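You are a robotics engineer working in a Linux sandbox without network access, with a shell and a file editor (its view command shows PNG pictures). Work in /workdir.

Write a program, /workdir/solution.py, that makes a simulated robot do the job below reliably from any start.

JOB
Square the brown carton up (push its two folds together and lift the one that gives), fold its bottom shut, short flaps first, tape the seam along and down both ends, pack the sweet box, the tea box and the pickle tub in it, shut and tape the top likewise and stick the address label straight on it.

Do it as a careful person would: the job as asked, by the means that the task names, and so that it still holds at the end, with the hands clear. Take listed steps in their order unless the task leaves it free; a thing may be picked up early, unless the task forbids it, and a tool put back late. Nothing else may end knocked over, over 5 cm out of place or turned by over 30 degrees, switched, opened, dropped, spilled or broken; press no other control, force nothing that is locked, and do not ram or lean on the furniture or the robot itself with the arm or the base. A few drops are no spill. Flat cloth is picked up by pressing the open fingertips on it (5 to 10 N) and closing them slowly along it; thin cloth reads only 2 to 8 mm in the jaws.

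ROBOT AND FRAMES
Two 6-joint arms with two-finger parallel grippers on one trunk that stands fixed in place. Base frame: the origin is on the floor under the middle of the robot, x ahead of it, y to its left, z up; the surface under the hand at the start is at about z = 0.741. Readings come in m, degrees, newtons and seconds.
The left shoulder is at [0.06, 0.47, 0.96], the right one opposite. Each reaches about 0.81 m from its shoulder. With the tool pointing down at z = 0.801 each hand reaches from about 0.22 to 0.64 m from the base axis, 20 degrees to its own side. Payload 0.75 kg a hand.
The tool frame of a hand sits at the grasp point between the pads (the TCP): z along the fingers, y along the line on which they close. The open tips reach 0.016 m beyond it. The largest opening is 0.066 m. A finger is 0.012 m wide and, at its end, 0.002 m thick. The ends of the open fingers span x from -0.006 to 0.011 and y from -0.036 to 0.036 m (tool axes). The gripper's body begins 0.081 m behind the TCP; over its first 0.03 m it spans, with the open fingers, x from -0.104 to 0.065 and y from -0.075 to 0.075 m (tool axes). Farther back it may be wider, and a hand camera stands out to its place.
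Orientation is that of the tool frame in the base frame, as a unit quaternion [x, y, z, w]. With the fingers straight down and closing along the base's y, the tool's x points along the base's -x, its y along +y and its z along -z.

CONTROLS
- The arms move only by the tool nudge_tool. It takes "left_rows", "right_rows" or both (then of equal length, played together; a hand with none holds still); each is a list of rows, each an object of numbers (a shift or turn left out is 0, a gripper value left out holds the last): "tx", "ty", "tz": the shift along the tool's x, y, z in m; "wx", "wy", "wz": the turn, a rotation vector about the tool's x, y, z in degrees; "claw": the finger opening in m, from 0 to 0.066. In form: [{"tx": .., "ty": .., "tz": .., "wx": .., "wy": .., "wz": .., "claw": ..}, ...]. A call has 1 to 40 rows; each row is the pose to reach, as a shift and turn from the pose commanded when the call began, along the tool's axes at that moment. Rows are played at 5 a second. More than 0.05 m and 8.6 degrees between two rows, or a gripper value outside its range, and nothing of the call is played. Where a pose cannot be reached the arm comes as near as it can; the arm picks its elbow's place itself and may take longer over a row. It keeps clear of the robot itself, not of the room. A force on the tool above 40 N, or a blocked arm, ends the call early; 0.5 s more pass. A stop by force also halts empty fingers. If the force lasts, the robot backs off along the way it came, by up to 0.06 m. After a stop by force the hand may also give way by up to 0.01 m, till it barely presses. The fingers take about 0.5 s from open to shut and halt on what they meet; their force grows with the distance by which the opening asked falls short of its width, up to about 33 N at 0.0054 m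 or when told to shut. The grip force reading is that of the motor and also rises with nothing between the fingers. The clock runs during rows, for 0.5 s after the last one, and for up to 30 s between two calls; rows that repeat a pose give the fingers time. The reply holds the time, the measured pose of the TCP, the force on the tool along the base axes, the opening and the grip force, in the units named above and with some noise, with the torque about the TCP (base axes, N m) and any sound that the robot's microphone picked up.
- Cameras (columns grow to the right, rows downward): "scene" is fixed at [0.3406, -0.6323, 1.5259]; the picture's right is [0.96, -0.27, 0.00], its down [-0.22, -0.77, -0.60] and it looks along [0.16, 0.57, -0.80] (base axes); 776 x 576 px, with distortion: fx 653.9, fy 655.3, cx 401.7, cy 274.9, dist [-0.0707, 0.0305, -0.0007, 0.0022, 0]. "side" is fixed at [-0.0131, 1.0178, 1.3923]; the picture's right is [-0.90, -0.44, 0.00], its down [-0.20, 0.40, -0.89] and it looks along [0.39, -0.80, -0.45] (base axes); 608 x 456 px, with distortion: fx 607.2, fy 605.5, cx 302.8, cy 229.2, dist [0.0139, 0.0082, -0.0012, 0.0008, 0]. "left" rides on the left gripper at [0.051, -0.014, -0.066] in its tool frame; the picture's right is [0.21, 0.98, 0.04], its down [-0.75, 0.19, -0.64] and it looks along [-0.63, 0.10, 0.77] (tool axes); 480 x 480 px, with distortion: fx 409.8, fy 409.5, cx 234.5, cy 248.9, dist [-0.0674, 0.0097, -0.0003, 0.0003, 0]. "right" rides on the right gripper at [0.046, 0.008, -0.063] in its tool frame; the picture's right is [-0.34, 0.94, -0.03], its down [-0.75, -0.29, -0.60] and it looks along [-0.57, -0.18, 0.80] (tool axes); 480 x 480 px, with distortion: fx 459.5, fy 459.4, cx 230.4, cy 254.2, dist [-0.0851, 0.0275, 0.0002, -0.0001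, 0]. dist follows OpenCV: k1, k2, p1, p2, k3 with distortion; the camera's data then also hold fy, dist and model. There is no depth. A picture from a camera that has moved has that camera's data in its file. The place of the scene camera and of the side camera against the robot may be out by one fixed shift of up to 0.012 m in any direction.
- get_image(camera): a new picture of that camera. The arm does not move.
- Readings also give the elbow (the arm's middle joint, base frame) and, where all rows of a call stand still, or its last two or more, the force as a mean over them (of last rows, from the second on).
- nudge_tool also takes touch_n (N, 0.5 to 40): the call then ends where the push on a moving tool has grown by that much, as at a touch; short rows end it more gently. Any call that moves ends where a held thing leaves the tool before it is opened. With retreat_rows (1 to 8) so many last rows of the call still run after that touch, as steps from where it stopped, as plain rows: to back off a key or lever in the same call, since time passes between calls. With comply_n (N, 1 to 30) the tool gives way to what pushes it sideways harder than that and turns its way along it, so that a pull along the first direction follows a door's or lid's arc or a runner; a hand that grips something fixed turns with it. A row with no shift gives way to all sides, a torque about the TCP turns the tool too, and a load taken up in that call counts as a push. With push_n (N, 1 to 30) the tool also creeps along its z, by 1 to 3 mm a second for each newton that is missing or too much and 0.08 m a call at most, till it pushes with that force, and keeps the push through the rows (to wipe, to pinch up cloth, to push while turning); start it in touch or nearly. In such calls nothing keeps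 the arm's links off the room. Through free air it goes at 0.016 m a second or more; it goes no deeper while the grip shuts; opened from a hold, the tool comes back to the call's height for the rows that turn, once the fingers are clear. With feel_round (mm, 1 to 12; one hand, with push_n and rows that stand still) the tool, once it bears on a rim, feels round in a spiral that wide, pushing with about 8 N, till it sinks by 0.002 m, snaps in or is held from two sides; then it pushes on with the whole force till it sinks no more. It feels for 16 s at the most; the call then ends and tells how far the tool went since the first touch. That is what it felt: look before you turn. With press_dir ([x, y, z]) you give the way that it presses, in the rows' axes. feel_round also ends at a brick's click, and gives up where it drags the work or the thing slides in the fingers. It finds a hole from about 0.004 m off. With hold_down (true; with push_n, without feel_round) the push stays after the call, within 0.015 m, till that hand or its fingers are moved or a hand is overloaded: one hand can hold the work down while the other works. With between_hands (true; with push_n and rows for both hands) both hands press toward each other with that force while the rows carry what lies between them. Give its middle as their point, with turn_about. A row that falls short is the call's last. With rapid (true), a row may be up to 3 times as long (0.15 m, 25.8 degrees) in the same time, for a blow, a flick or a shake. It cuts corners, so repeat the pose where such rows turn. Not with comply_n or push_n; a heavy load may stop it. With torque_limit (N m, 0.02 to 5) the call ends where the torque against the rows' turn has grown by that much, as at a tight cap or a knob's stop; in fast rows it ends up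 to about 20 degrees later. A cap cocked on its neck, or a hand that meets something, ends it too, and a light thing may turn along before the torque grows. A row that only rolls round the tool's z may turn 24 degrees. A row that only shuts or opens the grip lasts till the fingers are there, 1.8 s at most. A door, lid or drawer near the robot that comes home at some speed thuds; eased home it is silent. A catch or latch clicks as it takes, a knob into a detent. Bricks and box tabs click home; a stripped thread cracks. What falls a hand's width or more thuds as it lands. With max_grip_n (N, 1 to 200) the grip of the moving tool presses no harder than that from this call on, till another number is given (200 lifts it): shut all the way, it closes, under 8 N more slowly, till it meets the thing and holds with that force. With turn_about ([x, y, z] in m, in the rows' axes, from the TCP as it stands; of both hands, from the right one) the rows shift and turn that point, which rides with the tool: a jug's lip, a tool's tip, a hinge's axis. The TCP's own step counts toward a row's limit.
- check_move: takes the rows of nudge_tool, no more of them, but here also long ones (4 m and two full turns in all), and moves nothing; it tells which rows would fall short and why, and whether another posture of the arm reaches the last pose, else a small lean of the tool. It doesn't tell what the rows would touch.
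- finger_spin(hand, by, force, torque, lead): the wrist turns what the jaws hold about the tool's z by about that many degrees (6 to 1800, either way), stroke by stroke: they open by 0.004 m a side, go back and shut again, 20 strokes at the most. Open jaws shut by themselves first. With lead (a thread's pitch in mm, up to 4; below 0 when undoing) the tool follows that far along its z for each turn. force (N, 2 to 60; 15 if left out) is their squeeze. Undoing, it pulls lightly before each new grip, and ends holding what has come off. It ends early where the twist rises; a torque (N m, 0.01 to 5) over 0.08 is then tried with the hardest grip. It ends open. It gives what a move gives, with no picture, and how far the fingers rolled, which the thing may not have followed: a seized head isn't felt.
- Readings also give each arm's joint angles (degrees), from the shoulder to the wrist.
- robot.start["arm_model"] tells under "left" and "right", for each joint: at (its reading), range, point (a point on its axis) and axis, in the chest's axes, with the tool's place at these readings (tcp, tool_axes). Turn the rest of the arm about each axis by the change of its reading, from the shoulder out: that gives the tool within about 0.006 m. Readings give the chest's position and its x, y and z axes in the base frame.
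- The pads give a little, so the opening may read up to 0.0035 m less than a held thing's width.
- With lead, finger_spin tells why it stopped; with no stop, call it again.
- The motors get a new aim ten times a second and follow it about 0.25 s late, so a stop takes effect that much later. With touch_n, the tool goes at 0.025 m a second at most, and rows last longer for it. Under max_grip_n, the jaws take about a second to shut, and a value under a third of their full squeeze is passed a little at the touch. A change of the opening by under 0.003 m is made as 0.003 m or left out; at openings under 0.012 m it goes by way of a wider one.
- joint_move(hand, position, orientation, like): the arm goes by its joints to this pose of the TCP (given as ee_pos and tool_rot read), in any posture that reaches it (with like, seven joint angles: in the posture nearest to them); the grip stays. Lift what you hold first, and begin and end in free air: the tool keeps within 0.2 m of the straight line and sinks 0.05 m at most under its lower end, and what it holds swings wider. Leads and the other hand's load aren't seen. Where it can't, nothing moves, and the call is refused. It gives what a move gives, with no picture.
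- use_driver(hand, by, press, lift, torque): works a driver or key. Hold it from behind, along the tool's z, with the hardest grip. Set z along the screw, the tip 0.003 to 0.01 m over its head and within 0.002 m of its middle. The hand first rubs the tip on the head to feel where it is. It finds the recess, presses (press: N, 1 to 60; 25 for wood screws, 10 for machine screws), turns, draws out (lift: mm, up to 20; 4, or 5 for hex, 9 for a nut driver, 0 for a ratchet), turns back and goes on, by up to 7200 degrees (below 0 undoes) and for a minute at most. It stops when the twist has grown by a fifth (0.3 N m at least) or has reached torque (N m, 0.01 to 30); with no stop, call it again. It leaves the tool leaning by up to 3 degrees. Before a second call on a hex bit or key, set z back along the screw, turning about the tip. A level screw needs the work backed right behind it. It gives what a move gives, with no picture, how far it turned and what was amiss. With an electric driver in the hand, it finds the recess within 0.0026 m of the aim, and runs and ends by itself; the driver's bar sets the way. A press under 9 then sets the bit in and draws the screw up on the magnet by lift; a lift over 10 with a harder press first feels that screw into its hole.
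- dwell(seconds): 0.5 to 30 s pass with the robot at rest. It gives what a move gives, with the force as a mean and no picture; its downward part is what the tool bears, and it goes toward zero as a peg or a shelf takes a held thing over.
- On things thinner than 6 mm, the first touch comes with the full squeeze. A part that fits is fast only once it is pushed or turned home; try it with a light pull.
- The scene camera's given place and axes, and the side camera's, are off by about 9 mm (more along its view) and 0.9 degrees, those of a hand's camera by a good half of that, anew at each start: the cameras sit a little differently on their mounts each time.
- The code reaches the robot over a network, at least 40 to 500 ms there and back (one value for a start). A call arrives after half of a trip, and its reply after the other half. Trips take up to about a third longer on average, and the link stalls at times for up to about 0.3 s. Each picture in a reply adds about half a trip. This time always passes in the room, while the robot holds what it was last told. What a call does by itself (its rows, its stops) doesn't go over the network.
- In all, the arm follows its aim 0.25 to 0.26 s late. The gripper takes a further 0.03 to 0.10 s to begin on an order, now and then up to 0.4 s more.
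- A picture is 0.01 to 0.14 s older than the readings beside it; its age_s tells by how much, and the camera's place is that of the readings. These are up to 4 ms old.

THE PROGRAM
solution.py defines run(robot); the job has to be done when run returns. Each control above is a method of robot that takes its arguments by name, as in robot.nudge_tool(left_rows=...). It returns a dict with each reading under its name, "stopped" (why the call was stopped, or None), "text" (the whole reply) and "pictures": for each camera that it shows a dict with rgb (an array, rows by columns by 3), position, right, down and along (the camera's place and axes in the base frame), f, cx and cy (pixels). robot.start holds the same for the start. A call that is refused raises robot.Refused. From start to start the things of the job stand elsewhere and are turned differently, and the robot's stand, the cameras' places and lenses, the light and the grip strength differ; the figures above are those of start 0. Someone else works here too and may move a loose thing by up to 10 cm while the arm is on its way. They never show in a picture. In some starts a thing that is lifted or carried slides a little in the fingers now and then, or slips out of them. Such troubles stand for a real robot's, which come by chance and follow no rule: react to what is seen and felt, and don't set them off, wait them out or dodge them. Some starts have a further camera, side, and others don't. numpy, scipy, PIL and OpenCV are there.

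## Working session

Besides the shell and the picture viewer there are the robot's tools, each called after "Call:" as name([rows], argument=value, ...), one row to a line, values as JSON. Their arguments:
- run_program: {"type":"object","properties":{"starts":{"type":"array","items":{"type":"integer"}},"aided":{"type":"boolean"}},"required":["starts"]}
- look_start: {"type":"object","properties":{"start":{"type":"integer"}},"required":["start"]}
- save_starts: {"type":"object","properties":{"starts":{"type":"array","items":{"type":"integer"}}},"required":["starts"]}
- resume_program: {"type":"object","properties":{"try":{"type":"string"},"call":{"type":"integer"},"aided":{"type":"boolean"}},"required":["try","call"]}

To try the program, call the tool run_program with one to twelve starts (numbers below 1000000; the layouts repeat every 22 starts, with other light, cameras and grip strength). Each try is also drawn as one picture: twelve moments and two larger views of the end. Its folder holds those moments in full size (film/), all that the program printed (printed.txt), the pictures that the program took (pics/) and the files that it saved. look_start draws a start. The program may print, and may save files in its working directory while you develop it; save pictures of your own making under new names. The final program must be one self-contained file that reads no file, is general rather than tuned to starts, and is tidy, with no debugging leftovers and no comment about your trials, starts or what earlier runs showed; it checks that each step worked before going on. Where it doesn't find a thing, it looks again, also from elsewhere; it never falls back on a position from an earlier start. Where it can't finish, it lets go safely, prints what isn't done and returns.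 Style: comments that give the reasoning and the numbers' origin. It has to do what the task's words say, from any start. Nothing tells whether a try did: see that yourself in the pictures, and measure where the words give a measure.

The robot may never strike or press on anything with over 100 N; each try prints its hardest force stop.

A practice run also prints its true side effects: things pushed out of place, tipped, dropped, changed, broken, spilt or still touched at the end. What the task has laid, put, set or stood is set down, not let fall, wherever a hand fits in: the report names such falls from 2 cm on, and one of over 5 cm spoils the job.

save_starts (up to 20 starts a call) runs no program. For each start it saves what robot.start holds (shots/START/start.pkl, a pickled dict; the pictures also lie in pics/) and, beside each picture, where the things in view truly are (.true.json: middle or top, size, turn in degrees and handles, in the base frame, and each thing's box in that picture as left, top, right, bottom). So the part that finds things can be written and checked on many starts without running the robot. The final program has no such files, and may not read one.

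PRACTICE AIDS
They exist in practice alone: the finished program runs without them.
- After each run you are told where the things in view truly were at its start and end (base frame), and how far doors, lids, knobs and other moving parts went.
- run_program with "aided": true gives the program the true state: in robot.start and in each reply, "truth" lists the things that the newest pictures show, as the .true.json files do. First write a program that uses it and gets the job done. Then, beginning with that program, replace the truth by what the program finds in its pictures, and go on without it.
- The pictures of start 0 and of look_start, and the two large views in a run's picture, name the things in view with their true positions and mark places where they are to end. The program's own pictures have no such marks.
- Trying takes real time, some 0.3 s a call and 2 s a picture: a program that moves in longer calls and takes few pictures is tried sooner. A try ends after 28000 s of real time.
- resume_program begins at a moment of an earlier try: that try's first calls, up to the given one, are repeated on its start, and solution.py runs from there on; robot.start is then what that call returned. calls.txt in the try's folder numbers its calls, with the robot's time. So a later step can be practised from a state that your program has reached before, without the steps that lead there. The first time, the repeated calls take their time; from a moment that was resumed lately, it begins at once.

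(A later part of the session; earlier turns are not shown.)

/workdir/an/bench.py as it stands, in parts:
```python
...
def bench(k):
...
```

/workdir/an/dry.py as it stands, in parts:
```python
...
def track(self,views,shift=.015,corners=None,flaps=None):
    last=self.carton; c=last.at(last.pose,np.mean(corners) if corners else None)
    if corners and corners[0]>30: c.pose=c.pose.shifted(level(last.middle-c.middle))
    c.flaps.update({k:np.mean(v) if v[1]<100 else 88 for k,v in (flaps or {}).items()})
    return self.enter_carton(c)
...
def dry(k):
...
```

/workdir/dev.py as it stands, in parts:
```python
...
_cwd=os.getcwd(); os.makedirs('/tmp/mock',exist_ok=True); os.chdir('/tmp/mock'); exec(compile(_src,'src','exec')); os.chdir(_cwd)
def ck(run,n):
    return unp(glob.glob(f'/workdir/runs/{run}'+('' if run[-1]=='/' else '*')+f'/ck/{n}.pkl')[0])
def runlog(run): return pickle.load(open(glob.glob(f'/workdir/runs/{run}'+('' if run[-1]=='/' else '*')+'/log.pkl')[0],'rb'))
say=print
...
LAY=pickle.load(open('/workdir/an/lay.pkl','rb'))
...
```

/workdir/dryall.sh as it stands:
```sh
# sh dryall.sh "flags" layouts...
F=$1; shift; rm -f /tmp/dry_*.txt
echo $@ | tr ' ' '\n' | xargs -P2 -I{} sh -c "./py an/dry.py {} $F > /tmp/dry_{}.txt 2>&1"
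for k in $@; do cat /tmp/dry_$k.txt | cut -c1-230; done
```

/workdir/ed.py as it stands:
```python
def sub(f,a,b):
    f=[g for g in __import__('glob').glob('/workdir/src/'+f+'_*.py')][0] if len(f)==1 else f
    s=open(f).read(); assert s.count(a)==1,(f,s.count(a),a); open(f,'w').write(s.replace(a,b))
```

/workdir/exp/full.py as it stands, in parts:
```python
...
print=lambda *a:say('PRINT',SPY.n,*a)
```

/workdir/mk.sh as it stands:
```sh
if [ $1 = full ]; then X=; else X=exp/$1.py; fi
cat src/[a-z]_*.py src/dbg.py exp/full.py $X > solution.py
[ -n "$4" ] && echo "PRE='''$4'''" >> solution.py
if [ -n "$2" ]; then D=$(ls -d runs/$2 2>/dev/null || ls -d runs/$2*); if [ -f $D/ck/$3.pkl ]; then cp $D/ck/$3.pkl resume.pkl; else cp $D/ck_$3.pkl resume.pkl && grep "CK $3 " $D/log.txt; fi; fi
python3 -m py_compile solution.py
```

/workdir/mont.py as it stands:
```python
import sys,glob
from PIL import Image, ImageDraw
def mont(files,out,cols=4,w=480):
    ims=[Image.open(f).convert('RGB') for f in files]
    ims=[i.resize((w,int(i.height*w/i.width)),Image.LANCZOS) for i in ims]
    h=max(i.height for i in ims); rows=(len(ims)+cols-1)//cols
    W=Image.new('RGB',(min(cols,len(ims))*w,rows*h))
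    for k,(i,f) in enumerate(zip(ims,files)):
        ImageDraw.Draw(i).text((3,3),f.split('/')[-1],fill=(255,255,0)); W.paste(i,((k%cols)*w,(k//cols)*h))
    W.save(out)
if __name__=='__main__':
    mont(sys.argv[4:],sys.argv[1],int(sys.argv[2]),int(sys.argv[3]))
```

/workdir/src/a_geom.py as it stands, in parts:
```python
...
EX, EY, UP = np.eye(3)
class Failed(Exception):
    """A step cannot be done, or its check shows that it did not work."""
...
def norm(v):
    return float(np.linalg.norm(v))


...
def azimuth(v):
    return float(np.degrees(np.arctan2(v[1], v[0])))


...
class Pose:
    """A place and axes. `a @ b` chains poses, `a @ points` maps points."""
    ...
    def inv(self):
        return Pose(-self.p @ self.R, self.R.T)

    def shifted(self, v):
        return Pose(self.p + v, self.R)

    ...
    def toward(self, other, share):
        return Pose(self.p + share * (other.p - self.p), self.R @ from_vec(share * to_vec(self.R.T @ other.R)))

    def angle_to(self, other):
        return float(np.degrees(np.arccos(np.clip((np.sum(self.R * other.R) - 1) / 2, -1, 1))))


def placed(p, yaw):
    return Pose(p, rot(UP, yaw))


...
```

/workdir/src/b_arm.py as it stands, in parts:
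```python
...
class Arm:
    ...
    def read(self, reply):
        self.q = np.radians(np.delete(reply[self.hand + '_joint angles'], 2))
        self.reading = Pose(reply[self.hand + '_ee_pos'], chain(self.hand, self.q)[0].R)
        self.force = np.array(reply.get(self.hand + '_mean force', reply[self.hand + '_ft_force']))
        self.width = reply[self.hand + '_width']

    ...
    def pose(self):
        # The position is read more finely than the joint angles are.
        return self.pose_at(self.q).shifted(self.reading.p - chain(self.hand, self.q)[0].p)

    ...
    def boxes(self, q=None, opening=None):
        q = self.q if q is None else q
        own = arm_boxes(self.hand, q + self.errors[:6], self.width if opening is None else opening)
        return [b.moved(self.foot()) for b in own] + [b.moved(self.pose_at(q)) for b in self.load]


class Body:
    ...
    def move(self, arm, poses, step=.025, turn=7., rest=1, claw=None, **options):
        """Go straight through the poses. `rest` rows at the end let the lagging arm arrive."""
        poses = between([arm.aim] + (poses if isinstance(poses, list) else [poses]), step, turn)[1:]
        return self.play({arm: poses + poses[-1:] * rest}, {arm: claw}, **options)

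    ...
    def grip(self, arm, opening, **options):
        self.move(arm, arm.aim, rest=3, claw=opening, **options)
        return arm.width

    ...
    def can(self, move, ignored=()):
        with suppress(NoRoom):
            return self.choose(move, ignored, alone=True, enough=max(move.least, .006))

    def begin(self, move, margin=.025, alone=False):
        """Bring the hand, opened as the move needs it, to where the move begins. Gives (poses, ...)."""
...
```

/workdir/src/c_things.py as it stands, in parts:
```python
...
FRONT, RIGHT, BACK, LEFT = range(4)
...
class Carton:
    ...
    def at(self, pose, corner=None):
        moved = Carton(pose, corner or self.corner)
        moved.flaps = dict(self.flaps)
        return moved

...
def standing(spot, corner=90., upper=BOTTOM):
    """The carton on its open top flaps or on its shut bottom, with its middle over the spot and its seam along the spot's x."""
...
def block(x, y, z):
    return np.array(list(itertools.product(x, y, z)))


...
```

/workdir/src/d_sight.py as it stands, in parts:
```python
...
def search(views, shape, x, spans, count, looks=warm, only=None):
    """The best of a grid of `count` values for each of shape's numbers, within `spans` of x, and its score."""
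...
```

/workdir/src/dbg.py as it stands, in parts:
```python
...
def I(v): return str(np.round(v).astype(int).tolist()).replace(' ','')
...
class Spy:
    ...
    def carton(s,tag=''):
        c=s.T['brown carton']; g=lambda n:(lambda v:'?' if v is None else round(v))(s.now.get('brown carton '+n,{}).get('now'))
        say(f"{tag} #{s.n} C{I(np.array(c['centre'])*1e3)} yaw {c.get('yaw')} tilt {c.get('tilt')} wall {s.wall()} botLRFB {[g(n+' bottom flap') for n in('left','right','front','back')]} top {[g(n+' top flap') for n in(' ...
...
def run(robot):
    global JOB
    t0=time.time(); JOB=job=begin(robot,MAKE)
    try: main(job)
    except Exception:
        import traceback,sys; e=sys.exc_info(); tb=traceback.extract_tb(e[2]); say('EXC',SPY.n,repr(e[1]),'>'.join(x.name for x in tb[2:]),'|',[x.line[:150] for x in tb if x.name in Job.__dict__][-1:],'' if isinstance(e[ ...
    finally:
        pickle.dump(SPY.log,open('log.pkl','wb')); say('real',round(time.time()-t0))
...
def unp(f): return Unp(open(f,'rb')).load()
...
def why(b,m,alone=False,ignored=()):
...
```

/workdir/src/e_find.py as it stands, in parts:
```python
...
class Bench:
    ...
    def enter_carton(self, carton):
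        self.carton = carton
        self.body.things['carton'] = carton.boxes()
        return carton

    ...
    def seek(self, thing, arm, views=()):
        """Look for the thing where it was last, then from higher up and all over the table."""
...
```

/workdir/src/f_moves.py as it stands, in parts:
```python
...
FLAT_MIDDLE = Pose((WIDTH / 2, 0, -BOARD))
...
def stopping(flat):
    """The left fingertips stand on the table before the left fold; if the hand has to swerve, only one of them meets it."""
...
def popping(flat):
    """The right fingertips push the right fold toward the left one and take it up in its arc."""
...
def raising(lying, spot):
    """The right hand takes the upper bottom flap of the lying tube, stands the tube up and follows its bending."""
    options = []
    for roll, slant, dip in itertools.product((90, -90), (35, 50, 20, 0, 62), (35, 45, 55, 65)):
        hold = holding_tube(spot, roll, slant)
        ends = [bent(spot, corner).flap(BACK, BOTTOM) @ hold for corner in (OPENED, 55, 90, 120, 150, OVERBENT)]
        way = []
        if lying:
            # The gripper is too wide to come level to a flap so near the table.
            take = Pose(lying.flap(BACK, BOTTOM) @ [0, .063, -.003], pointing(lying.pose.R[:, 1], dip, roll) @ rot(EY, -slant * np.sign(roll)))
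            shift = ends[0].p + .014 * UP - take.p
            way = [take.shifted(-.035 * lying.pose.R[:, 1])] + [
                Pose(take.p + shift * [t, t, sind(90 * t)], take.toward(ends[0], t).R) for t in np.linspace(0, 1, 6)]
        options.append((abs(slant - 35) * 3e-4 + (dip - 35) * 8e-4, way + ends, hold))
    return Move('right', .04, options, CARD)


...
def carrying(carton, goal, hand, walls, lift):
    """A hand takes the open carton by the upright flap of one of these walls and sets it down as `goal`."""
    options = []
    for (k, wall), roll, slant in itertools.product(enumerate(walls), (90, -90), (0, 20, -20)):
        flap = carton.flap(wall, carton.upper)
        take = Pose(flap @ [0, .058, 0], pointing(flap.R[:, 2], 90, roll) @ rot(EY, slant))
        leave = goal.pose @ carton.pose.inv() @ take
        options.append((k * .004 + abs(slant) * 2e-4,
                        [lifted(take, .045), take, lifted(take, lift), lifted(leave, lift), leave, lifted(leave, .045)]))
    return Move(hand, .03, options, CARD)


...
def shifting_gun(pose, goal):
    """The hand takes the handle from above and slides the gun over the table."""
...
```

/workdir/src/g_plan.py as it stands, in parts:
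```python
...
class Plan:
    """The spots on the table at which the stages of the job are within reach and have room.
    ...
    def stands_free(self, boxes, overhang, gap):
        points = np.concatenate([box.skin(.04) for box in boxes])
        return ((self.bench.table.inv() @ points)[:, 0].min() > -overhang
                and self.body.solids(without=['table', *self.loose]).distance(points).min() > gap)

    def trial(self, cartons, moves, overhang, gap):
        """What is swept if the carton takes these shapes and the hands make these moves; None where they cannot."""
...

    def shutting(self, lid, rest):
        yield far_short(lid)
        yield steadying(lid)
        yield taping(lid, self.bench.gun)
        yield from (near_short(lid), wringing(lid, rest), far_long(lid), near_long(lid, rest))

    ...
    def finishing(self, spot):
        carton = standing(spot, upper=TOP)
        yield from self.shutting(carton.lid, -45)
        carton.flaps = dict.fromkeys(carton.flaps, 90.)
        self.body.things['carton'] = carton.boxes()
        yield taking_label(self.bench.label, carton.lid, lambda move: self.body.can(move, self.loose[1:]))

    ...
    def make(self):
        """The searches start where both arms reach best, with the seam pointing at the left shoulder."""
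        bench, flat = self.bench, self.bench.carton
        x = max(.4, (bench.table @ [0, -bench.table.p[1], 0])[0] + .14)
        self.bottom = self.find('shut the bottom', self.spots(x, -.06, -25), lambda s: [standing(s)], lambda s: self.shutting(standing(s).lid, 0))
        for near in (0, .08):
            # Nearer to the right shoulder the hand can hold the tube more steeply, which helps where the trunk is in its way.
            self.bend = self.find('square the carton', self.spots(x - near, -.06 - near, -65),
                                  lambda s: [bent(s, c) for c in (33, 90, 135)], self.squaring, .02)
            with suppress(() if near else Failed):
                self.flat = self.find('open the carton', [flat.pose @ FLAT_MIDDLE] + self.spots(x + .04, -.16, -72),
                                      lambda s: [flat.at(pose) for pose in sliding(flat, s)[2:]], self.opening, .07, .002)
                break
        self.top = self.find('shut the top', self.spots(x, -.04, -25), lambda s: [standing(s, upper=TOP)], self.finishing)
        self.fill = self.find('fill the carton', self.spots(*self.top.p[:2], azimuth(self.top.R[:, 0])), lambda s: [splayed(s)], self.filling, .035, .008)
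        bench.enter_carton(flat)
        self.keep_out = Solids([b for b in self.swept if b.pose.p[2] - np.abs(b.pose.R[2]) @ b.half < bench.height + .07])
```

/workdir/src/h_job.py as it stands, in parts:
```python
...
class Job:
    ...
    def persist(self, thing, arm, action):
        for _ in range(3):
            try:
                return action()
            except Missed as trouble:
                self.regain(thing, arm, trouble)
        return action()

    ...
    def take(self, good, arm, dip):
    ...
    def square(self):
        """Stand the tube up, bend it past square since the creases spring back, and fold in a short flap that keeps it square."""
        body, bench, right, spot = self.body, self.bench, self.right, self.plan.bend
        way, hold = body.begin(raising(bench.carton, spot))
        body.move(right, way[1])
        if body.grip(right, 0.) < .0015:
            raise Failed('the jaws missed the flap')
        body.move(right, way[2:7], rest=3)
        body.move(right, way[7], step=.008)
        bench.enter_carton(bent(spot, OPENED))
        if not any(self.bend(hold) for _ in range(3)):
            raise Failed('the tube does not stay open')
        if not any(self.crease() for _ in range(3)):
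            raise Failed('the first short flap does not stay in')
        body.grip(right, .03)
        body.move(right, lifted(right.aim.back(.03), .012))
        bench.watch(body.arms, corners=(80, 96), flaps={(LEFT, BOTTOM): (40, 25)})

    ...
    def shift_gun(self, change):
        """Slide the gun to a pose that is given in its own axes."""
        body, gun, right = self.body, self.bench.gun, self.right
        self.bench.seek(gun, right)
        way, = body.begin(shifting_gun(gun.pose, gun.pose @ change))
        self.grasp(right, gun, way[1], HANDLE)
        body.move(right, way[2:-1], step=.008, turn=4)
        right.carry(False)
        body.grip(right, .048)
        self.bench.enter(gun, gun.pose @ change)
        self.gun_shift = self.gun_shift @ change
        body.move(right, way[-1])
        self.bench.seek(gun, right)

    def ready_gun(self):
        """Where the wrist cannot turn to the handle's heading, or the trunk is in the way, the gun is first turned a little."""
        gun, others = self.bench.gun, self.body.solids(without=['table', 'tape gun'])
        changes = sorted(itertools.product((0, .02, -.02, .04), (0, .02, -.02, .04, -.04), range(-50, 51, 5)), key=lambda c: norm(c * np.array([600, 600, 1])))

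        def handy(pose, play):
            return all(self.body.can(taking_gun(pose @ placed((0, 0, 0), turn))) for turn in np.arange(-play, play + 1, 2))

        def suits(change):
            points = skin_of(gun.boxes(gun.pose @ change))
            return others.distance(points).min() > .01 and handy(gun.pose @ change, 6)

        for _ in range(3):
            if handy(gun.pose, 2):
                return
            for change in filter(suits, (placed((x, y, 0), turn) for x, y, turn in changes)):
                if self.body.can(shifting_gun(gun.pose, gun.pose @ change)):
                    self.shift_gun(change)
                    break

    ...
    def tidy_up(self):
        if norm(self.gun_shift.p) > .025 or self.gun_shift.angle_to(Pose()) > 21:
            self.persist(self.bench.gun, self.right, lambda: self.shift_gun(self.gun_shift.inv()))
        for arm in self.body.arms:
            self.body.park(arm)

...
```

```bash
cd /workdir && cat an/top2.py an/bench.py an/dry_stubs.py; ./py an/top2.py 2 8 4 11 7 20
```

```text
from dev import *
from an.bench import bench
ims=[]
for k in map(int,sys.argv[1:]):
    b,B=bench(k); Z=B.height
    Y,X=np.meshgrid(np.arange(.55,-.75,-.004),np.arange(.85,.13,-.004)); P=np.stack([X,Y,X*0+Z+.03],-1).reshape(-1,3)
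    im=np.full((len(P),3),255,np.uint8); t=B.table.inv()@P; im[(t[:,0]>0)&(t[:,1]<0)]=(235,220,190)
    try:
        pl=unp(f'/tmp/plan{k}.pkl'); im[np.concatenate([pl['keep_out'].distance(p) for p in np.array_split(P,40)])<.012]=(200,200,255)
        c=splayed(pl['fill']); im[Solids(c.boxes()).distance(P)<.003]=(0,0,255)
        c=standing(pl['bottom']); im[Solids(c.boxes()).distance(P)<.002]=(0,150,255)
    except FileNotFoundError: pass
    for n,col in(('counter',(180,180,180)),('leaflet',(90,90,90)),('tape gun',(255,0,0)),('address label',(0,0,0)),('sweet box',(255,100,180)),('tea box',(0,170,0)),('pickle tub',(220,200,0))):
        im[Solids(b.things[n]).distance(P)<0]=col
    d=Solids(b.things['carton']).distance(P-[0,0,.026]); im[(d>.003)&(d<.008)]=(140,80,0)
    im=im.reshape(*X.shape,3).copy()
    for r in(.3,.58): cv2.circle(im,(int((.55-.47)/.004),int((.85-.06)/.004)),int(r/.004),(0,160,160),1)
    cv2.putText(im,str(k),(5,20),0,.7,(255,0,0),2); im[-1]=0; im[:,-1]=0; ims.append(im)
mont(ims,3,480)
from dev import *
FURN=pickle.load(open('/workdir/an/furn.pkl','rb'))
FIX={7:(.2,.25,0)}
def bench(k):
    T=LAY[k]; b=Body(Rb(shot(0))); B=Bench(b); Z=B.height; x=FIX.get(k,FURN[k][1]); B.table=placed((x[0],x[1],Z),x[2])
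    b.things['table']=[Box(Pose(),(.1,1.3),(-1.2,1),(.6,Z))]; b.things['counter']=[Box(B.table,(.15,.29),(.025,.17),(0,.05))]; B.places=B.table@np.concatenate([block(np.arange(.05, .4, .025), np.arange(-.5, -.05, .025), (0,)),block(np.arange(.06,.43,.02),np.arange(.09,.38,.025),(0,))])
    x=FURN[k][2]; b.things['leaflet']=[Box(placed((x[0],x[1],Z),x[2])@Pose(R=rot(EY,-62)),(0,.3),(-.212,.212),(-.16,.002))]
    P=lambda n,d=0:placed(np.r_[T[n]['centre'][:2],Z],T[n]['yaw']+d)
    flat=Carton(P('brown carton').shifted(UP*BOARD))
    for g in B.goods: g.size=np.array(T[g.name]['size']); B.enter(g,P(g.name))
    B.enter(B.label,P('address label',90)); B.enter(B.gun,P('red tape gun') if 'red tape gun' in T else placed(np.r_[(flat.pose@[.39,0,0])[:2],Z],T['brown carton']['yaw']+100))
    B.carton=flat; b.things['carton']=flat.boxes()
    return b,B
_pressing=Arm.pressing
def pressing(self,pose,force,at=TIP):
    q=self.solve(_pressing(self,pose,force,at),self.flipped)
    if q is None or (q<JOINT_LOW).any() or (q>JOINT_HIGH).any(): raise Failed('pressing out of reach')
    return pose
Arm.pressing=pressing
```

View /workdir/v/a.png

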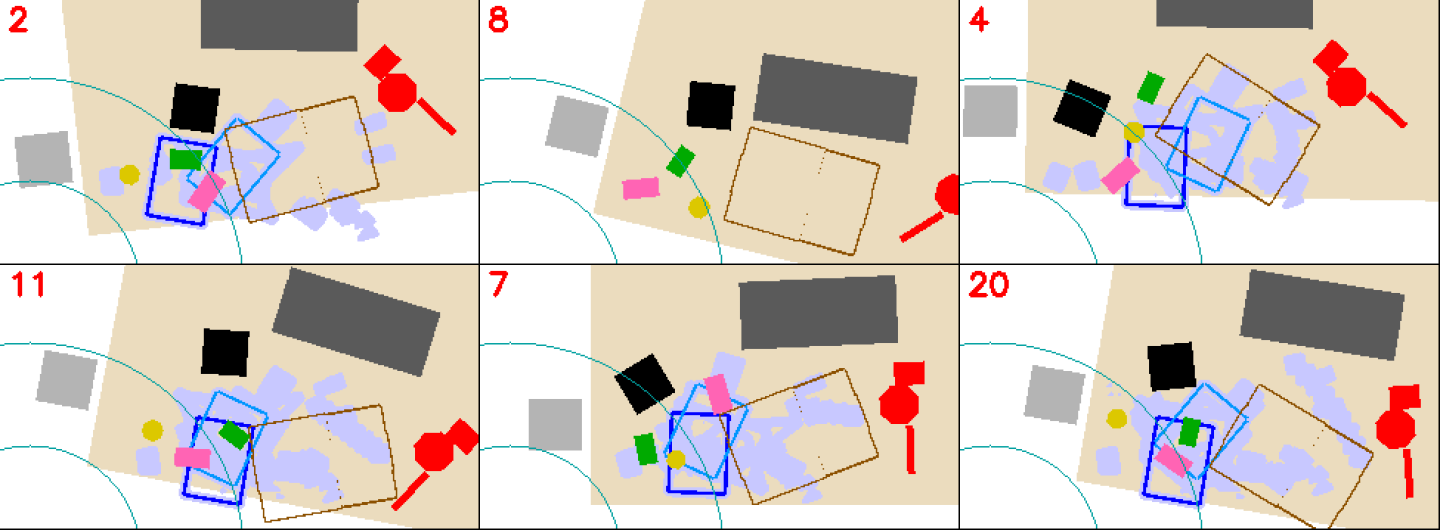

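```bash
cd /workdir && sed -n '40,200p' dev.py; sed -n '90,200p' src/dbg.py; grep "WHY\|PRINT\|EXC" runs/069_start10/log.txt runs/069_start4/log.txt | cut -c1-400
```

```text
    return job,v
class Unp(pickle.Unpickler):
    def find_class(s,m,n): return globals()[n] if m in('<run_path>','__main__','builtins') and n in globals() else super().find_class(m,n)
def unp(f): return Unp(open(f,'rb')).load()
_begin=Body.begin
def begin_why(self,m,*a,**k):
    try: return _begin(self,m,*a,**k)
    except NoRoom as e:
        import sys
        if not QUIET and sys._getframe(1).f_code.co_name!='look': say('WHY',e); why(self,m,k.get('alone'))
        raise
QUIET=False
def why(b,m,alone=False,ignored=()):
    out=[]; arm=getattr(b,m.hand); load=skin_of(m.load); far=Solids([Box(Pose(),(9,10),(9,10),(9,10))])
    S={n:Solids(v) for n,v in {**b.things,'trunk':TRUNK,**({} if alone else {'other':b.other(arm).boxes()})}.items() if n not in (*m.ignores,*ignored)}
    for j,o in enumerate(m.options):
        poses=between(o[1],.04,12.)
        for f in(0,1):
            path=arm.follow(poses,f)
            if path is None:
                n=next(n for n in range(len(poses)) if arm.follow(poses[max(n-1,0):n+1],f) is None); q=arm.solve(poses[n],f)
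                out.append((-1+n/len(poses)*.5,f'opt{j} f{f} reach {n}/{len(poses)} p={I(poses[n].p*1e3)} q={None if q is None else I(np.degrees(q))}'))
            else:
                g,n,name=min((arm.clearance(q,m.opening,s,far if name in m.touches else s,load),n,name) for n,q in enumerate(path) for name,s in S.items())
                out.append((g,f'opt{j} f{f} gap {g:.3f} to {name} at {n}/{len(poses)} p={I(poses[n].p*1e3)}'))
    for _,t in sorted(out)[::-1][:1]: say('WHY',arm.hand,t)
Body.begin=begin_why
def row(tag,*arms):
    c=SPY.T['brown carton']; g=lambda n:(lambda v:'?' if v is None else round(v))(SPY.now.get('brown carton '+n,{}).get('now'))
    say(f"{tag} #{SPY.n} "+' '.join(f"{a.hand[0]} e{I((a.pose.p-a.aim.p)*1e3)} F{I(a.force)}" for a in arms)+f" C{I(np.array(c['centre'])*1e3)} y{c.get('yaw'):.0f} t{c.get('tilt')} w{SPY.wall()} {[g(n+f' {ROWEND} flap') for n in('left','right','front','back')]}".replace("'","").replace(', ',','))
ROWEND='bottom'
_note=Body.note
JOB=None
def note_ck(self,reply):
    ok=_note(self,reply)
    if JOB is not None and 'mock' not in os.getcwd():
        os.makedirs('ck',exist_ok=True); r=self.robot; self.robot=None; pickle.dump((SPY.n,SPY.T,JOB),open(f'ck/{SPY.n}.pkl','wb')); self.robot=r
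    return ok
Body.note=note_ck
Arm.grasp=0.; Job.gun_shift=Pose()
Job.gun_way=None; Thing.middle=np.array([-.02,0,.04])
runs/069_start10/log.txt:WHY the right arm finds no room for its move
runs/069_start10/log.txt:WHY right opt8 f1 reach 4/23 p=[615,-151,1122] q=[23,43,22,-157,-76,158]
runs/069_start10/log.txt:PRINT 263 the right arm finds no room for its move
runs/069_start10/log.txt:WHY the right arm finds no room for its move
runs/069_start10/log.txt:WHY right opt8 f1 reach 4/23 p=[609,-156,1127] q=[23,39,28,-157,-74,157]
runs/069_start10/log.txt:PRINT 286 the right arm finds no room for its move
runs/069_start10/log.txt:WHY the right arm finds no room for its move
runs/069_start10/log.txt:WHY right opt20 f1 reach 6/9 p=[682,-513,779] q=None
runs/069_start10/log.txt:EXC 621 NoRoom('the right arm finds no room for its move') tidy_up>persist><lambda>>shift_gun>begin_why>begin>choose | ['way, = body.begin(shifting_gun(gun.pose, gun.pose @ change))'] 
runs/069_start4/log.txt:EXC 63 Failed('there is no room on the table to fill the carton') prepare>make>find | ['self.plan.make()'] 
```

```bash
cd /workdir && cat > an/planwhy.py <<'E'
"""./py an/planwhy.py RUN/|layout : plan with counts; why for the failing search"""
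from dev import *
import dev,re
from an.bench import bench
a=sys.argv[1]
if a.endswith('/'):
    txt=open('/workdir/runs/'+a+'log.txt').read(); m=re.search(r'CK s2 #(\d+)',txt) or re.search(r'EXC (\d+)',txt); job=ck(a,int(m[1]))[2]; b,B=job.body,job.bench; B.enter_carton(B.carton)
else: b,B=bench(int(a))
P=Plan(B); _find=Plan.find; LAST=[]
def find(self,what,spots,cartons,moves,overhang=-.012,gap=.012):
    t0=time.time(); LAST[:]=[what,spots,cartons,moves,overhang,gap]; s=_find(self,what,spots,cartons,moves,overhang,gap); print(what,I([*s.p[:2]*1e3,azimuth(s.R[:,0])]),getattr(self,'count',''),f'{time.time()-t0:.0f}s'); return s
Plan.find=find
print('table',I([*B.table.p[:2]*1e3,azimuth(B.table.R[:,0])]))
try: P.make()
except Failed as e:
    print(e); what,spots,cartons,moves,overhang,gap=LAST; res=[]
    for s in spots:
        sw=[x for c in cartons(s) for x in c.boxes()]
        if not P.stands_free(sw,overhang,gap): continue
        b.things['carton']=sw
        for k,m in enumerate(moves(s)):
            if not b.can(m,P.loose[1:]): res.append((k,s,m,sw)); break
    print(np.bincount([r[0] for r in res]))
    for k,s,m,sw in sorted(res,key=lambda r:-r[0])[:int(sys.argv[2]) if len(sys.argv)>2 else 8]:
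        b.things['carton']=sw; print(k,I([*s.p[:2]*1e3,azimuth(s.R[:,0])]),end=' '); why(b,m,True,P.loose[1:])
E
./py an/planwhy.py 069_start4/ ; ./py an/planwhy.py 4; grep "track" runs/069_start10/log.txt | sed -n '4,11p' | cut -c1-100
```

```text
table [327,377,-1]
shut the bottom [460,-120,-25]  12s
square the carton [460,-60,-65]  0s
open the carton [500,-160,-72]  1s
shut the top [480,-80,-32]  3s
fill the carton [400,20,-2]  10s
track #191 v3 0s share 0.39 moved [1,0,-1] -0 corner 88 flaps [34] | ERR [1,1,2] 0.3 true corner 88 
track #207 v3 0s share 0.57 moved [4,-1,2] -0 corner 86 flaps [52,-2,-5,-1] | ERR [1,2,0] -0.2 true 
track #222 v2 0s share 0.51 moved [-4,-2,-6] 0 corner 92 flaps [-7,-1] | ERR [2,-1,-5] -0.2 true cor
track #242 v2 0s share 0.48 moved [1,-1,1] 1 corner 87 flaps [1] | ERR [3,1,-4] -0.3 true corner 89 
track #253 v2 0s share 0.49 moved [3,5,-1] 0 corner 90 flaps [] | ERR [4,4,-5] -0.1 true corner 89 t
track #276 v2 0s share 0.53 moved [-5,-4,5] -0 corner 90 flaps [] | ERR [-1,0,0] -0.5 true corner 88
track #299 v2 0s share 0.48 moved [0,-1,0] -0 corner 90 flaps [] | ERR [0,0,0] -0.8 true corner 88 t
track #353 v3 0s share 0.55 moved [1,2,-1] 0 corner 90 flaps [] | ERR [0,1,-1] -0.5 true corner 88 tTraceback (most recent call last):
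  File "/workdir/an/planwhy.py", line 7, in <module>
    txt=open('/workdir/runs/'+a+'log.txt').read(); m=re.search(r'CK s2 #(\d+)',txt) or re.search(r'EXC (\d+)',txt); job=ck(a,int(m[1]))[2]; b,B=job.body,job.bench; B.enter_carton(B.carton)
                                                                                                                        ~~^^^^^^^^^^^^^
  File "/workdir/dev.py", line 6, in ck
    return unp(glob.glob(f'/workdir/runs/{run}'+('' if run[-1]=='/' else '*')+f'/ck/{n}.pkl')[0])
               ~~~~~~~~~~~~~~~~~~~~~~~~~~~~~~~~~~~~~~~~~~~~~~~~~~~~~~~~~~~~~~~~~~~~~~~~~~~~~~^^^
IndexError: list index out of range
```

```bash
cd /workdir && cat > /tmp/e.py <<'E'
from ed import sub
sub('/workdir/dev.py','''def ck(run,n):
    return unp(glob.glob(f'/workdir/runs/{run}'+('' if run[-1]=='/' else '*')+f'/ck/{n}.pkl')[0])''','''def ck(run,n):
    g=glob.glob(f'/workdir/runs/{run}'+('' if run[-1]=='/' else '*')+f'/ck/{n}.pkl'); assert n>0
    return unp(g[0]) if g else ck(run,n-1)''')
E
./py /tmp/e.py; ./py an/planwhy.py 069_start4/
```

```text
table [324,430,0]
shut the bottom [481,-60,-40]  11s
square the carton [461,-60,-65]  0s
open the carton [501,-160,-72]  1s
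shut the top [481,-100,-32]  5s
there is no room on the table to fill the carton
[1311  137    0    0    0    3    0   20]
7 [401,0,-2] WHY left opt5 f1 reach 6/10 p=[391,-43,901] q=[52,58,28,-163,-88,113]
7 [421,20,-2] WHY left opt5 f1 reach 6/10 p=[391,-43,901] q=[52,58,28,-163,-88,113]
7 [421,40,-10] WHY left opt5 f1 reach 7/11 p=[391,-43,901] q=[52,58,28,-163,-88,113]
7 [401,20,-2] WHY left opt5 f1 reach 6/10 p=[391,-43,901] q=[52,58,28,-163,-88,113]
7 [441,40,-2] WHY left opt5 f1 reach 6/10 p=[391,-43,901] q=[52,58,28,-163,-88,113]
7 [421,40,-2] WHY left opt5 f1 reach 6/10 p=[391,-43,901] q=[52,58,28,-163,-88,113]
7 [441,60,-10] WHY left opt5 f1 reach 7/11 p=[391,-43,901] q=[52,58,28,-163,-88,113]
7 [401,40,-2] WHY left opt5 f1 reach 7/11 p=[391,-43,901] q=[52,58,28,-163,-88,113]
```

```bash
cd /workdir && sed -n '/^def inverse/,/^def gravity/p' src/a_geom.py; grep -n "JOINT_LOW\b.*=\|JOINT_HIGH\b.*=\|^TRUNK" -A1 src/a_geom.py; cat > /tmp/e.py <<'E'
from ed import sub
s=open('/workdir/src/g_plan.py').read()
sub('g',s[s.index('    def find(self'):s.index('    def shutting(')],'''    def find(self, what, spots, cartons, moves, overhang, gap=.012):
        """Among the first spots that will do, the one from which the carton may stray farthest."""
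        def forgives(spot, play):
            slips = [placed((x * play, y * play, 0), 0) @ spot @ placed((0, 0, 0), 300 * x * y * play) for x in (1, -1) for y in (1, -1)]
            return not play or all(self.trial(cartons(spot), moves(slip), overhang, gap) for slip in slips)

        best, plays = None, [0, .005, .01, .014]
        for spot in itertools.islice(filter(lambda spot: self.trial(cartons(spot), moves(spot), overhang, gap), spots), 30):
            while plays and forgives(spot, plays[0]):
                best, plays = spot, plays[1:]
            if not plays:
                break
        if best is None:
            raise Failed(f'there is no room on the table to {what}')
        self.count = 4 - len(plays)
        self.swept += self.trial(cartons(best), moves(best), overhang, gap)()
        return best

''')
sub('g','''        yield from self.shutting(carton.lid, -45)
''','''        yield carrying(carton, carton, 'left', (LEFT,), 0)
        yield from self.shutting(carton.lid, -45)
''')
sub('g','self.shutting(standing(s).lid, 0))','self.shutting(standing(s).lid, 0), .005)')
sub('g','self.finishing)','self.finishing, .02)')
sub('f','(90, -90), (0, 20, -20)):\n        flap = carton','(90, -90), (0, 20, -20, 35, -35)):\n        flap = carton')
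sub('f','''            way = [take.shifted(-.035 * lying.pose.R[:, 1])] + [
''','''            way = [take.shifted(height * UP - .035 * lying.pose.R[:, 1]) for height in (.06, 0)] + [
''')
sub('h','''        body.move(right, way[1])
        if body.grip(right, 0.) < .0015:
            raise Failed('the jaws missed the flap')
        body.move(right, way[2:7], rest=3)
        body.move(right, way[7], step=.008)''','''        body.move(right, way[1:3])
        if body.grip(right, 0.) < .0015:
            raise Failed('the jaws missed the flap')
        body.move(right, way[3:8], rest=3)
        body.move(right, way[8], step=.008)''')
sub('/workdir/an/dry.py','np.mean(corners) if corners else None','(84 if corners==(12,92) else np.mean(corners)) if corners else None')
E
./py /tmp/e.py; time (seq 0 21 | xargs -P2 -I{} sh -c './py an/planwhy.py {} 4 > /tmp/pw_{}.txt 2>&1'); for k in $(seq 0 21); do echo $k $(sed 's/shut the //; s/ the carton//' /tmp/pw_$k.txt); done
```

```text
def inverse(hand, pose, flip):
    """Joint angles for a pose, elbow up, with the wrist bent one way or (flip) the other."""
    s, w = -SIDE[hand], pose.p - HAND * pose.R[:, 2] - shoulder(hand)
    d = norm(w)
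    if not .1 < d < UPPER_ARM + FOREARM - 1e-3:
        return None
    waist, slant = np.arctan2(w[1], w[0]), np.arctan2(np.hypot(w[0], w[1]), w[2])
    q1 = slant - np.arccos((UPPER_ARM ** 2 + d * d - FOREARM ** 2) / (2 * UPPER_ARM * d)) - CRANK
    q2 = slant + np.arccos((FOREARM ** 2 + d * d - UPPER_ARM ** 2) / (2 * FOREARM * d)) - q1
    M = (turn_z(waist) @ turn_y(q1 + q2)).T @ pose.R
    k = -1. if flip else 1.
    return np.array([s * waist, q1, q2, s * np.arctan2(k * M[1, 2], k * M[0, 2]),
                     k * np.arccos(np.clip(M[2, 2], -1, 1)), s * np.arctan2(k * M[2, 1], -k * M[2, 0])])


def with_tip(point, R, tip=TIP):
    """The tool's pose that puts a point of the fingers at `point`."""
    return Pose(point - R @ tip, R)


@lru_cache(maxsize=None)
def finger_points(opening):
    """Points on both fingers, which widen from the tip; each row is z, x range, inner and outer face."""
    shape = np.array([[.0155, -.001, .010, 0, .002], [-.040, -.023, .021, .002, .026], [-.076, -.023, .021, .004, .026]])
    points = []
    for z in (.0155, .008, 0, -.01, -.02, -.03, -.04, -.055, -.07):
        x0, x1, y0, y1 = (np.interp(-z, -shape[:, 0], shape[:, k]) for k in range(1, 5))
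        points += [(x, s * (opening / 2 + y), z) for x in (x0, (x0 + x1) / 2, x1) for y in (y0, y1) for s in (-1, 1)]
    return np.array(points)


BODY_POINTS = np.concatenate([box.skin(.022) for box in BODY])
LINK_RADIUS = .036


def link_points(joints):
    """Points along the forearm and the outer half of the upper arm."""
    t = np.linspace(0, 1, 11)[:, None]
    return np.concatenate([joints[2] + t * (joints[3] - joints[2]), joints[2] + t[1:6] * (joints[1] - joints[2])])


def arm_boxes(hand, q, opening):
    tool, joints, axes = chain(hand, q)
    boxes = [b.moved(tool) for b in BODY]
    boxes += [Box(tool, x, (s * opening / 2, s * (opening / 2 + thick)), z) for s in (-1, 1) for x, thick, z in FINGER]
    for a, b in ((joints[1], joints[2]), (joints[2], joints[3])):
        boxes.append(Box(Pose(a, axes_zx(b - a, axes[1])), (-.04, .04), (-.035, .035), (0, norm(b - a) + .02)))
    return boxes


def gravity_torques(hand, q):
188:JOINT_LOW = np.radians([-175, -104, 2, -175, -105, -175])
189:JOINT_HIGH = np.radians([175, 70, 178, 175, 126, 175])
190-OPEN = .066
--
206:TRUNK = [Box(Pose(), (-.4, .18), (-.6, .6), (.77, .835))] + [
207-    Box(Pose((.06, y, 0.)), (-.06, .06), (-.06, .06), (.83, .98)) for y in (-.47, .47)]
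0 table [315,436,-3] bottom [433,-80,-32] 4 1s square [433,-60,-65] 4 1s open [473,-160,-72] 4 2s top [413,-40,-25] 4 2s fill [393,20,-10] 3 10s
1 table [199,388,5] bottom [380,-60,-25] 4 1s square [400,-80,-65] 4 1s open [420,-166,-72] 4 1s top [400,-40,-25] 4 2s fill [360,-20,-3] 4 7s
2 table [211,312,7] bottom [400,-80,-32] 4 1s square [360,-60,-65] 4 1s open [420,-265,-75] 4 2s top [380,-80,-25] 4 2s fill [340,-40,-3] 3 13s
3 table [291,449,-6] bottom [380,-60,-25] 4 1s square [400,-60,-65] 4 1s open [460,-120,-64] 4 9s top [400,-40,-25] 4 2s fill [360,0,-18] 3 10s
4 table [327,377,-1] bottom [460,-80,-32] 2 16s square [460,-60,-65] 4 1s open [500,-160,-72] 4 2s top [440,-40,-32] 4 3s fill [400,20,-2] 3 16s
5 table [275,435,2] bottom [428,-60,-32] 4 1s square [428,-60,-65] 4 1s open [468,-120,-72] 4 6s top [428,-40,-25] 4 2s fill [388,0,-3] 3 11s
6 table [206,269,10] bottom [400,-80,-25] 4 1s square [400,-60,-65] 4 1s open [550,-219,-73] 4 1s top [400,-40,-25] 4 2s fill [380,20,-18] 3 10s
7 table [200,250,0] bottom [380,-60,-25] 4 1s square [360,-100,-72] 4 2s open [420,-160,-72] 4 2s top [400,-80,-25] 4 8s fill [340,-40,-3] 3 18s
8 table [272,246,-14] bottom [340,-60,-25] 4 1s square [380,-60,-65] 4 1s square [320,-140,-65] 4 1s there is no room on the table to open [ 0 6 154] 2 [330,-320,-106] WHY right opt12 f0 gap -0.031 to trunk at 2/23 p=[169,-343,801] 2 [360,-120,-87] WHY right opt15 f0 gap -0.017 to trunk at 2/22 p=[215,-194,801] 2 [360,-140,-94] WHY right opt15 f0 gap -0.024 to trunk at 2/22 p=[207,-194,801] 2 [340,-140,-80] WHY right opt3 f1 gap -0.023 to trunk at 2/22 p=[206,-232,801]
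9 table [312,403,3] bottom [474,-80,-32] 1 11s square [454,-60,-65] 4 1s open [512,-184,-87] 4 1s top [454,-40,-32] 4 3s fill [414,40,-2] 3 16s
10 table [255,389,11] bottom [467,-60,-40] 1 10s square [467,-60,-65] 4 1s open [466,-194,-70] 4 1s top [467,-60,-32] 4 2s fill [427,40,-2] 3 15s
11 table [305,317,-11] bottom [380,-60,-25] 4 1s square [400,-60,-65] 4 1s open [420,-160,-72] 4 2s top [380,-100,-40] 4 13s fill [320,-40,-10] 3 14s
12 table [329,389,-1] bottom [463,-100,-32] 2 14s square [463,-60,-65] 4 1s open [503,-140,-72] 4 3s top [443,-40,-32] 4 3s fill [403,20,-2] 4 6s
13 table [350,427,-4] bottom [441,-120,-32] 3 17s square [461,-60,-65] 4 1s open [501,-160,-72] 4 2s top [441,-40,-32] 4 3s fill [401,20,-2] 3 13s
14 table [217,379,5] bottom [400,-80,-25] 4 1s square [400,-60,-65] 4 1s open [440,-120,-72] 4 6s top [400,-40,-25] 4 2s fill [380,-20,5] 4 9s
15 table [267,367,-3] bottom [380,-60,-25] 4 1s square [400,-80,-72] 4 1s open [420,-160,-72] 4 2s top [400,-40,-25] 4 2s fill [340,-20,-10] 3 16s
16 table [170,319,13] bottom [400,-80,-25] 4 1s square [400,-60,-65] 4 1s open [440,-160,-72] 4 2s top [400,-40,-25] 4 2s fill [380,-20,5] 4 8s
17 table [231,486,5] bottom [412,-60,-32] 4 1s square [412,-60,-65] 4 1s open [452,-120,-72] 4 7s top [412,-40,-25] 4 2s fill [372,-20,-3] 4 5s
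18 table [269,451,-2] bottom [380,-60,-25] 4 1s square [400,-60,-65] 4 1s open [400,-60,-64] 4 7s top [400,-40,-25] 4 2s fill [380,-20,5] 4 10s
19 table [215,400,10] bottom [422,-60,-32] 4 1s square [422,-60,-65] 4 1s open [462,-140,-72] 4 3s top [422,-40,-25] 4 2s fill [382,0,-3] 3 11s
20 table [265,238,-10] bottom [400,-100,-40] 4 1s square [380,-60,-65] 4 1s open [440,-240,-72] 4 16s top [360,-100,-40] 4 7s fill [340,-20,-10] 3 14s
21 table [407,392,-14] bottom [431,-80,-32] 4 2s square [431,-80,-65] 4 1s open [471,-160,-80] 4 2s top [451,-40,-32] 4 3s fill [391,0,-10] 2 11s
real	5m21.804s
user	10m24.005s
sys	0m1.000s
```

```bash
cd /workdir && sed -i 's/self.shutting(standing(s).lid, 0), .005)/self.shutting(standing(s).lid, 0), .02)/' src/g_plan.py && cat > /tmp/l8.py <<'E'
from dev import *
from an.bench import bench
b,B=bench(8); P=Plan(B); flat=B.carton; Z=B.height
print('leaflet',b.things['leaflet'][0].pose@(block((-1,),(-1,1),(1,))*b.things['leaflet'][0].half),'label',B.label.pose.p,'gun',B.gun.pose.p,azimuth(B.gun.pose.R[:,0]),'flat',(flat.pose@FLAT_MIDDLE).p,azimuth(flat.pose.R[:,0]), 'red tape gun' in LAY[8])
P.bend=placed((.32,-.14,Z),-65)
for yaw in (-110,-102,-94,-86,-78,-70,-60,-50,-40,-30):
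    out=[]
    for y in np.arange(-.46,.05,.04):
        ok=[x for x in np.arange(.28,.5,.005) if P.stands_free(flat.at(placed((x,y,Z),yaw)@FLAT_MIDDLE.inv()).boxes(),.07,.002)]
        if not ok: out.append('    -   '); continue
        s=placed((max(ok),y,Z),yaw); lying=flat.at(s@FLAT_MIDDLE.inv()); b.things['carton']=lying.boxes()
        r=''.join(c if b.can(m,P.loose[1:]) else '.' for c,m in zip('PSR',(popping(lying), stopping(lying), raising(flat.at(lying.pose, 20), P.bend))))
        out.append(f'{max(ok)*1e3:.0f} {r} ')
    print(f'{yaw:5d}',*out)
E
./py /tmp/l8.py
```

```text
leaflet [[ 0.45 -0.6   0.74]
 [ 0.51 -0.18  0.74]] label [ 0.54 -0.07  0.74] gun [ 0.3  -0.71  0.74] -58.00000000000001 flat [ 0.33 -0.32  0.74] -106.0 True
 -110     -    310 ...  315 ...  325 ...  335 ...  350 P..  320 .S.  320 .S.  325 .S.  340 PS.  360 PS.  370 PS.  385 P.. 
 -102     -    335 ...  340 P..  345 P..  355 PS.  335 PS.  340 PS.  345 PS.  350 PS.  360 PS.  365 PS.  375 PS.  385 P.. 
  -94     -    335 P..  340 P..  345 PS.  350 PS.  355 PS.  360 PS.  365 PS.  365 PS.  370 PS.  375 PS.  375 PS.  380 PS. 
  -86     -    305 P..  315 PS.  325 PS.  330 PS.  335 PS.  340 PS.  350 PS.  355 PS.  360 PS.  365 PS.  360 PS.  360 PS. 
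  -78     -    290 P..  300 P..  305 PS.  310 PS.  315 PS.  325 PS.  330 PS.  335 PS.  340 PS.  345 PS.  350 PS.      -   
  -70     -        -    285 P..  290 P..  295 P..  300 P..  310 P..  315 P..  320 PS.  325 PS.  335 PS.      -        -   
  -60     -        -        -        -        -        -        -        -        -        -        -        -        -   
  -50     -        -        -        -        -        -        -        -        -        -        -        -        -   
  -40     -        -        -        -        -        -        -        -        -        -        -        -        -   
  -30     -        -        -        -    280 ..R      -        -    310 ..R      -        -        -        -        -   
```

```bash
cd /workdir && python3 mont.py v/a.png 2 700 shots/8/pics/000_scene.png shots/30/pics/000_scene.png
```

```text
(no output)
```

View /workdir/v/a.png

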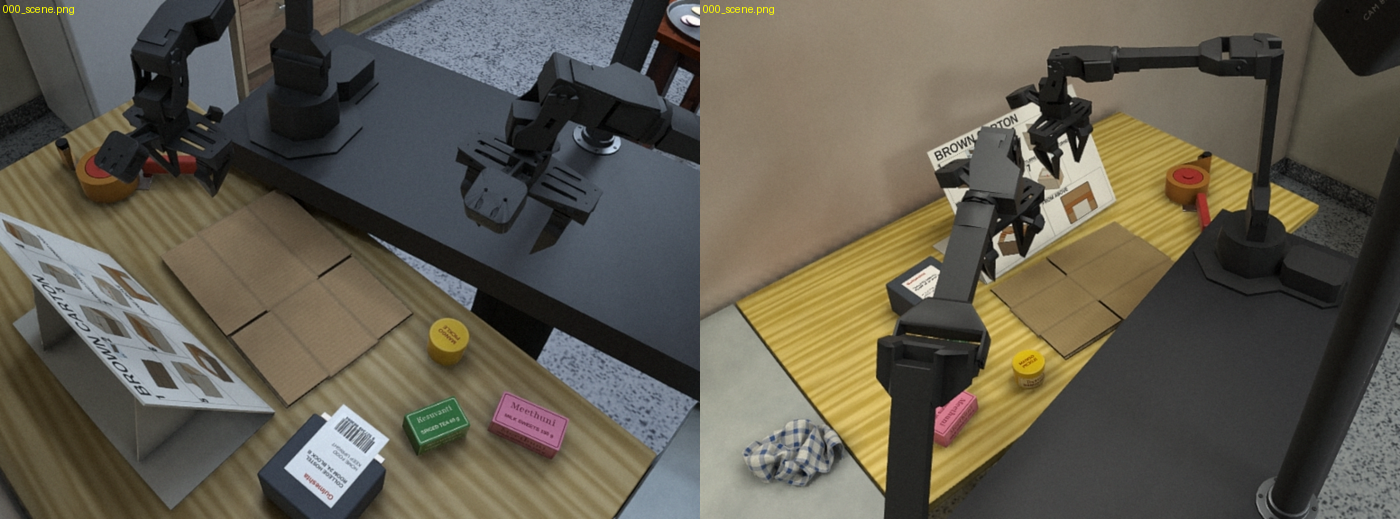

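```bash
cd /workdir && cat > /tmp/e.py <<'E'
from ed import sub
sub('h','''        if norm(self.gun_shift.p) > .025 or self.gun_shift.angle_to(Pose()) > 21:
            self.persist(self.bench.gun, self.right, lambda: self.shift_gun(self.gun_shift.inv()))
''','''        """The gun goes back as near to where it lay as the hand can bring it."""
        def restore():
            changes = (Pose().toward(self.gun_shift.inv(), share) for share in np.linspace(1, .2, 9))
            for change in itertools.islice((c for c in changes if self.body.can(shifting_gun(gun.pose, gun.pose @ c))), 1):
                self.shift_gun(change)

        gun = self.bench.gun
        if norm(self.gun_shift.p) > .025 or self.gun_shift.angle_to(Pose()) > 18:
            self.bench.seek(gun, self.right)
            self.persist(gun, self.right, restore)
''')
sub('h','''        self.bench.seek(gun, right)
        way, = body.begin(shifting_gun(''','''        way, = body.begin(shifting_gun(''')
sub('h','''                return
            for change in filter(suits''','''                return
            self.bench.seek(gun, self.right)
            for change in filter(suits''')
E
./py /tmp/e.py; sh dryall.sh "" 10 9; sh mk.sh full
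```

```text
10 FAIL 6 shutting the bottom IndexError('list index out of range') shut>watch_flaps def norm(v):
9 FAIL 6 shutting the bottom IndexError('list index out of range') shut>watch_flaps def norm(v):
```

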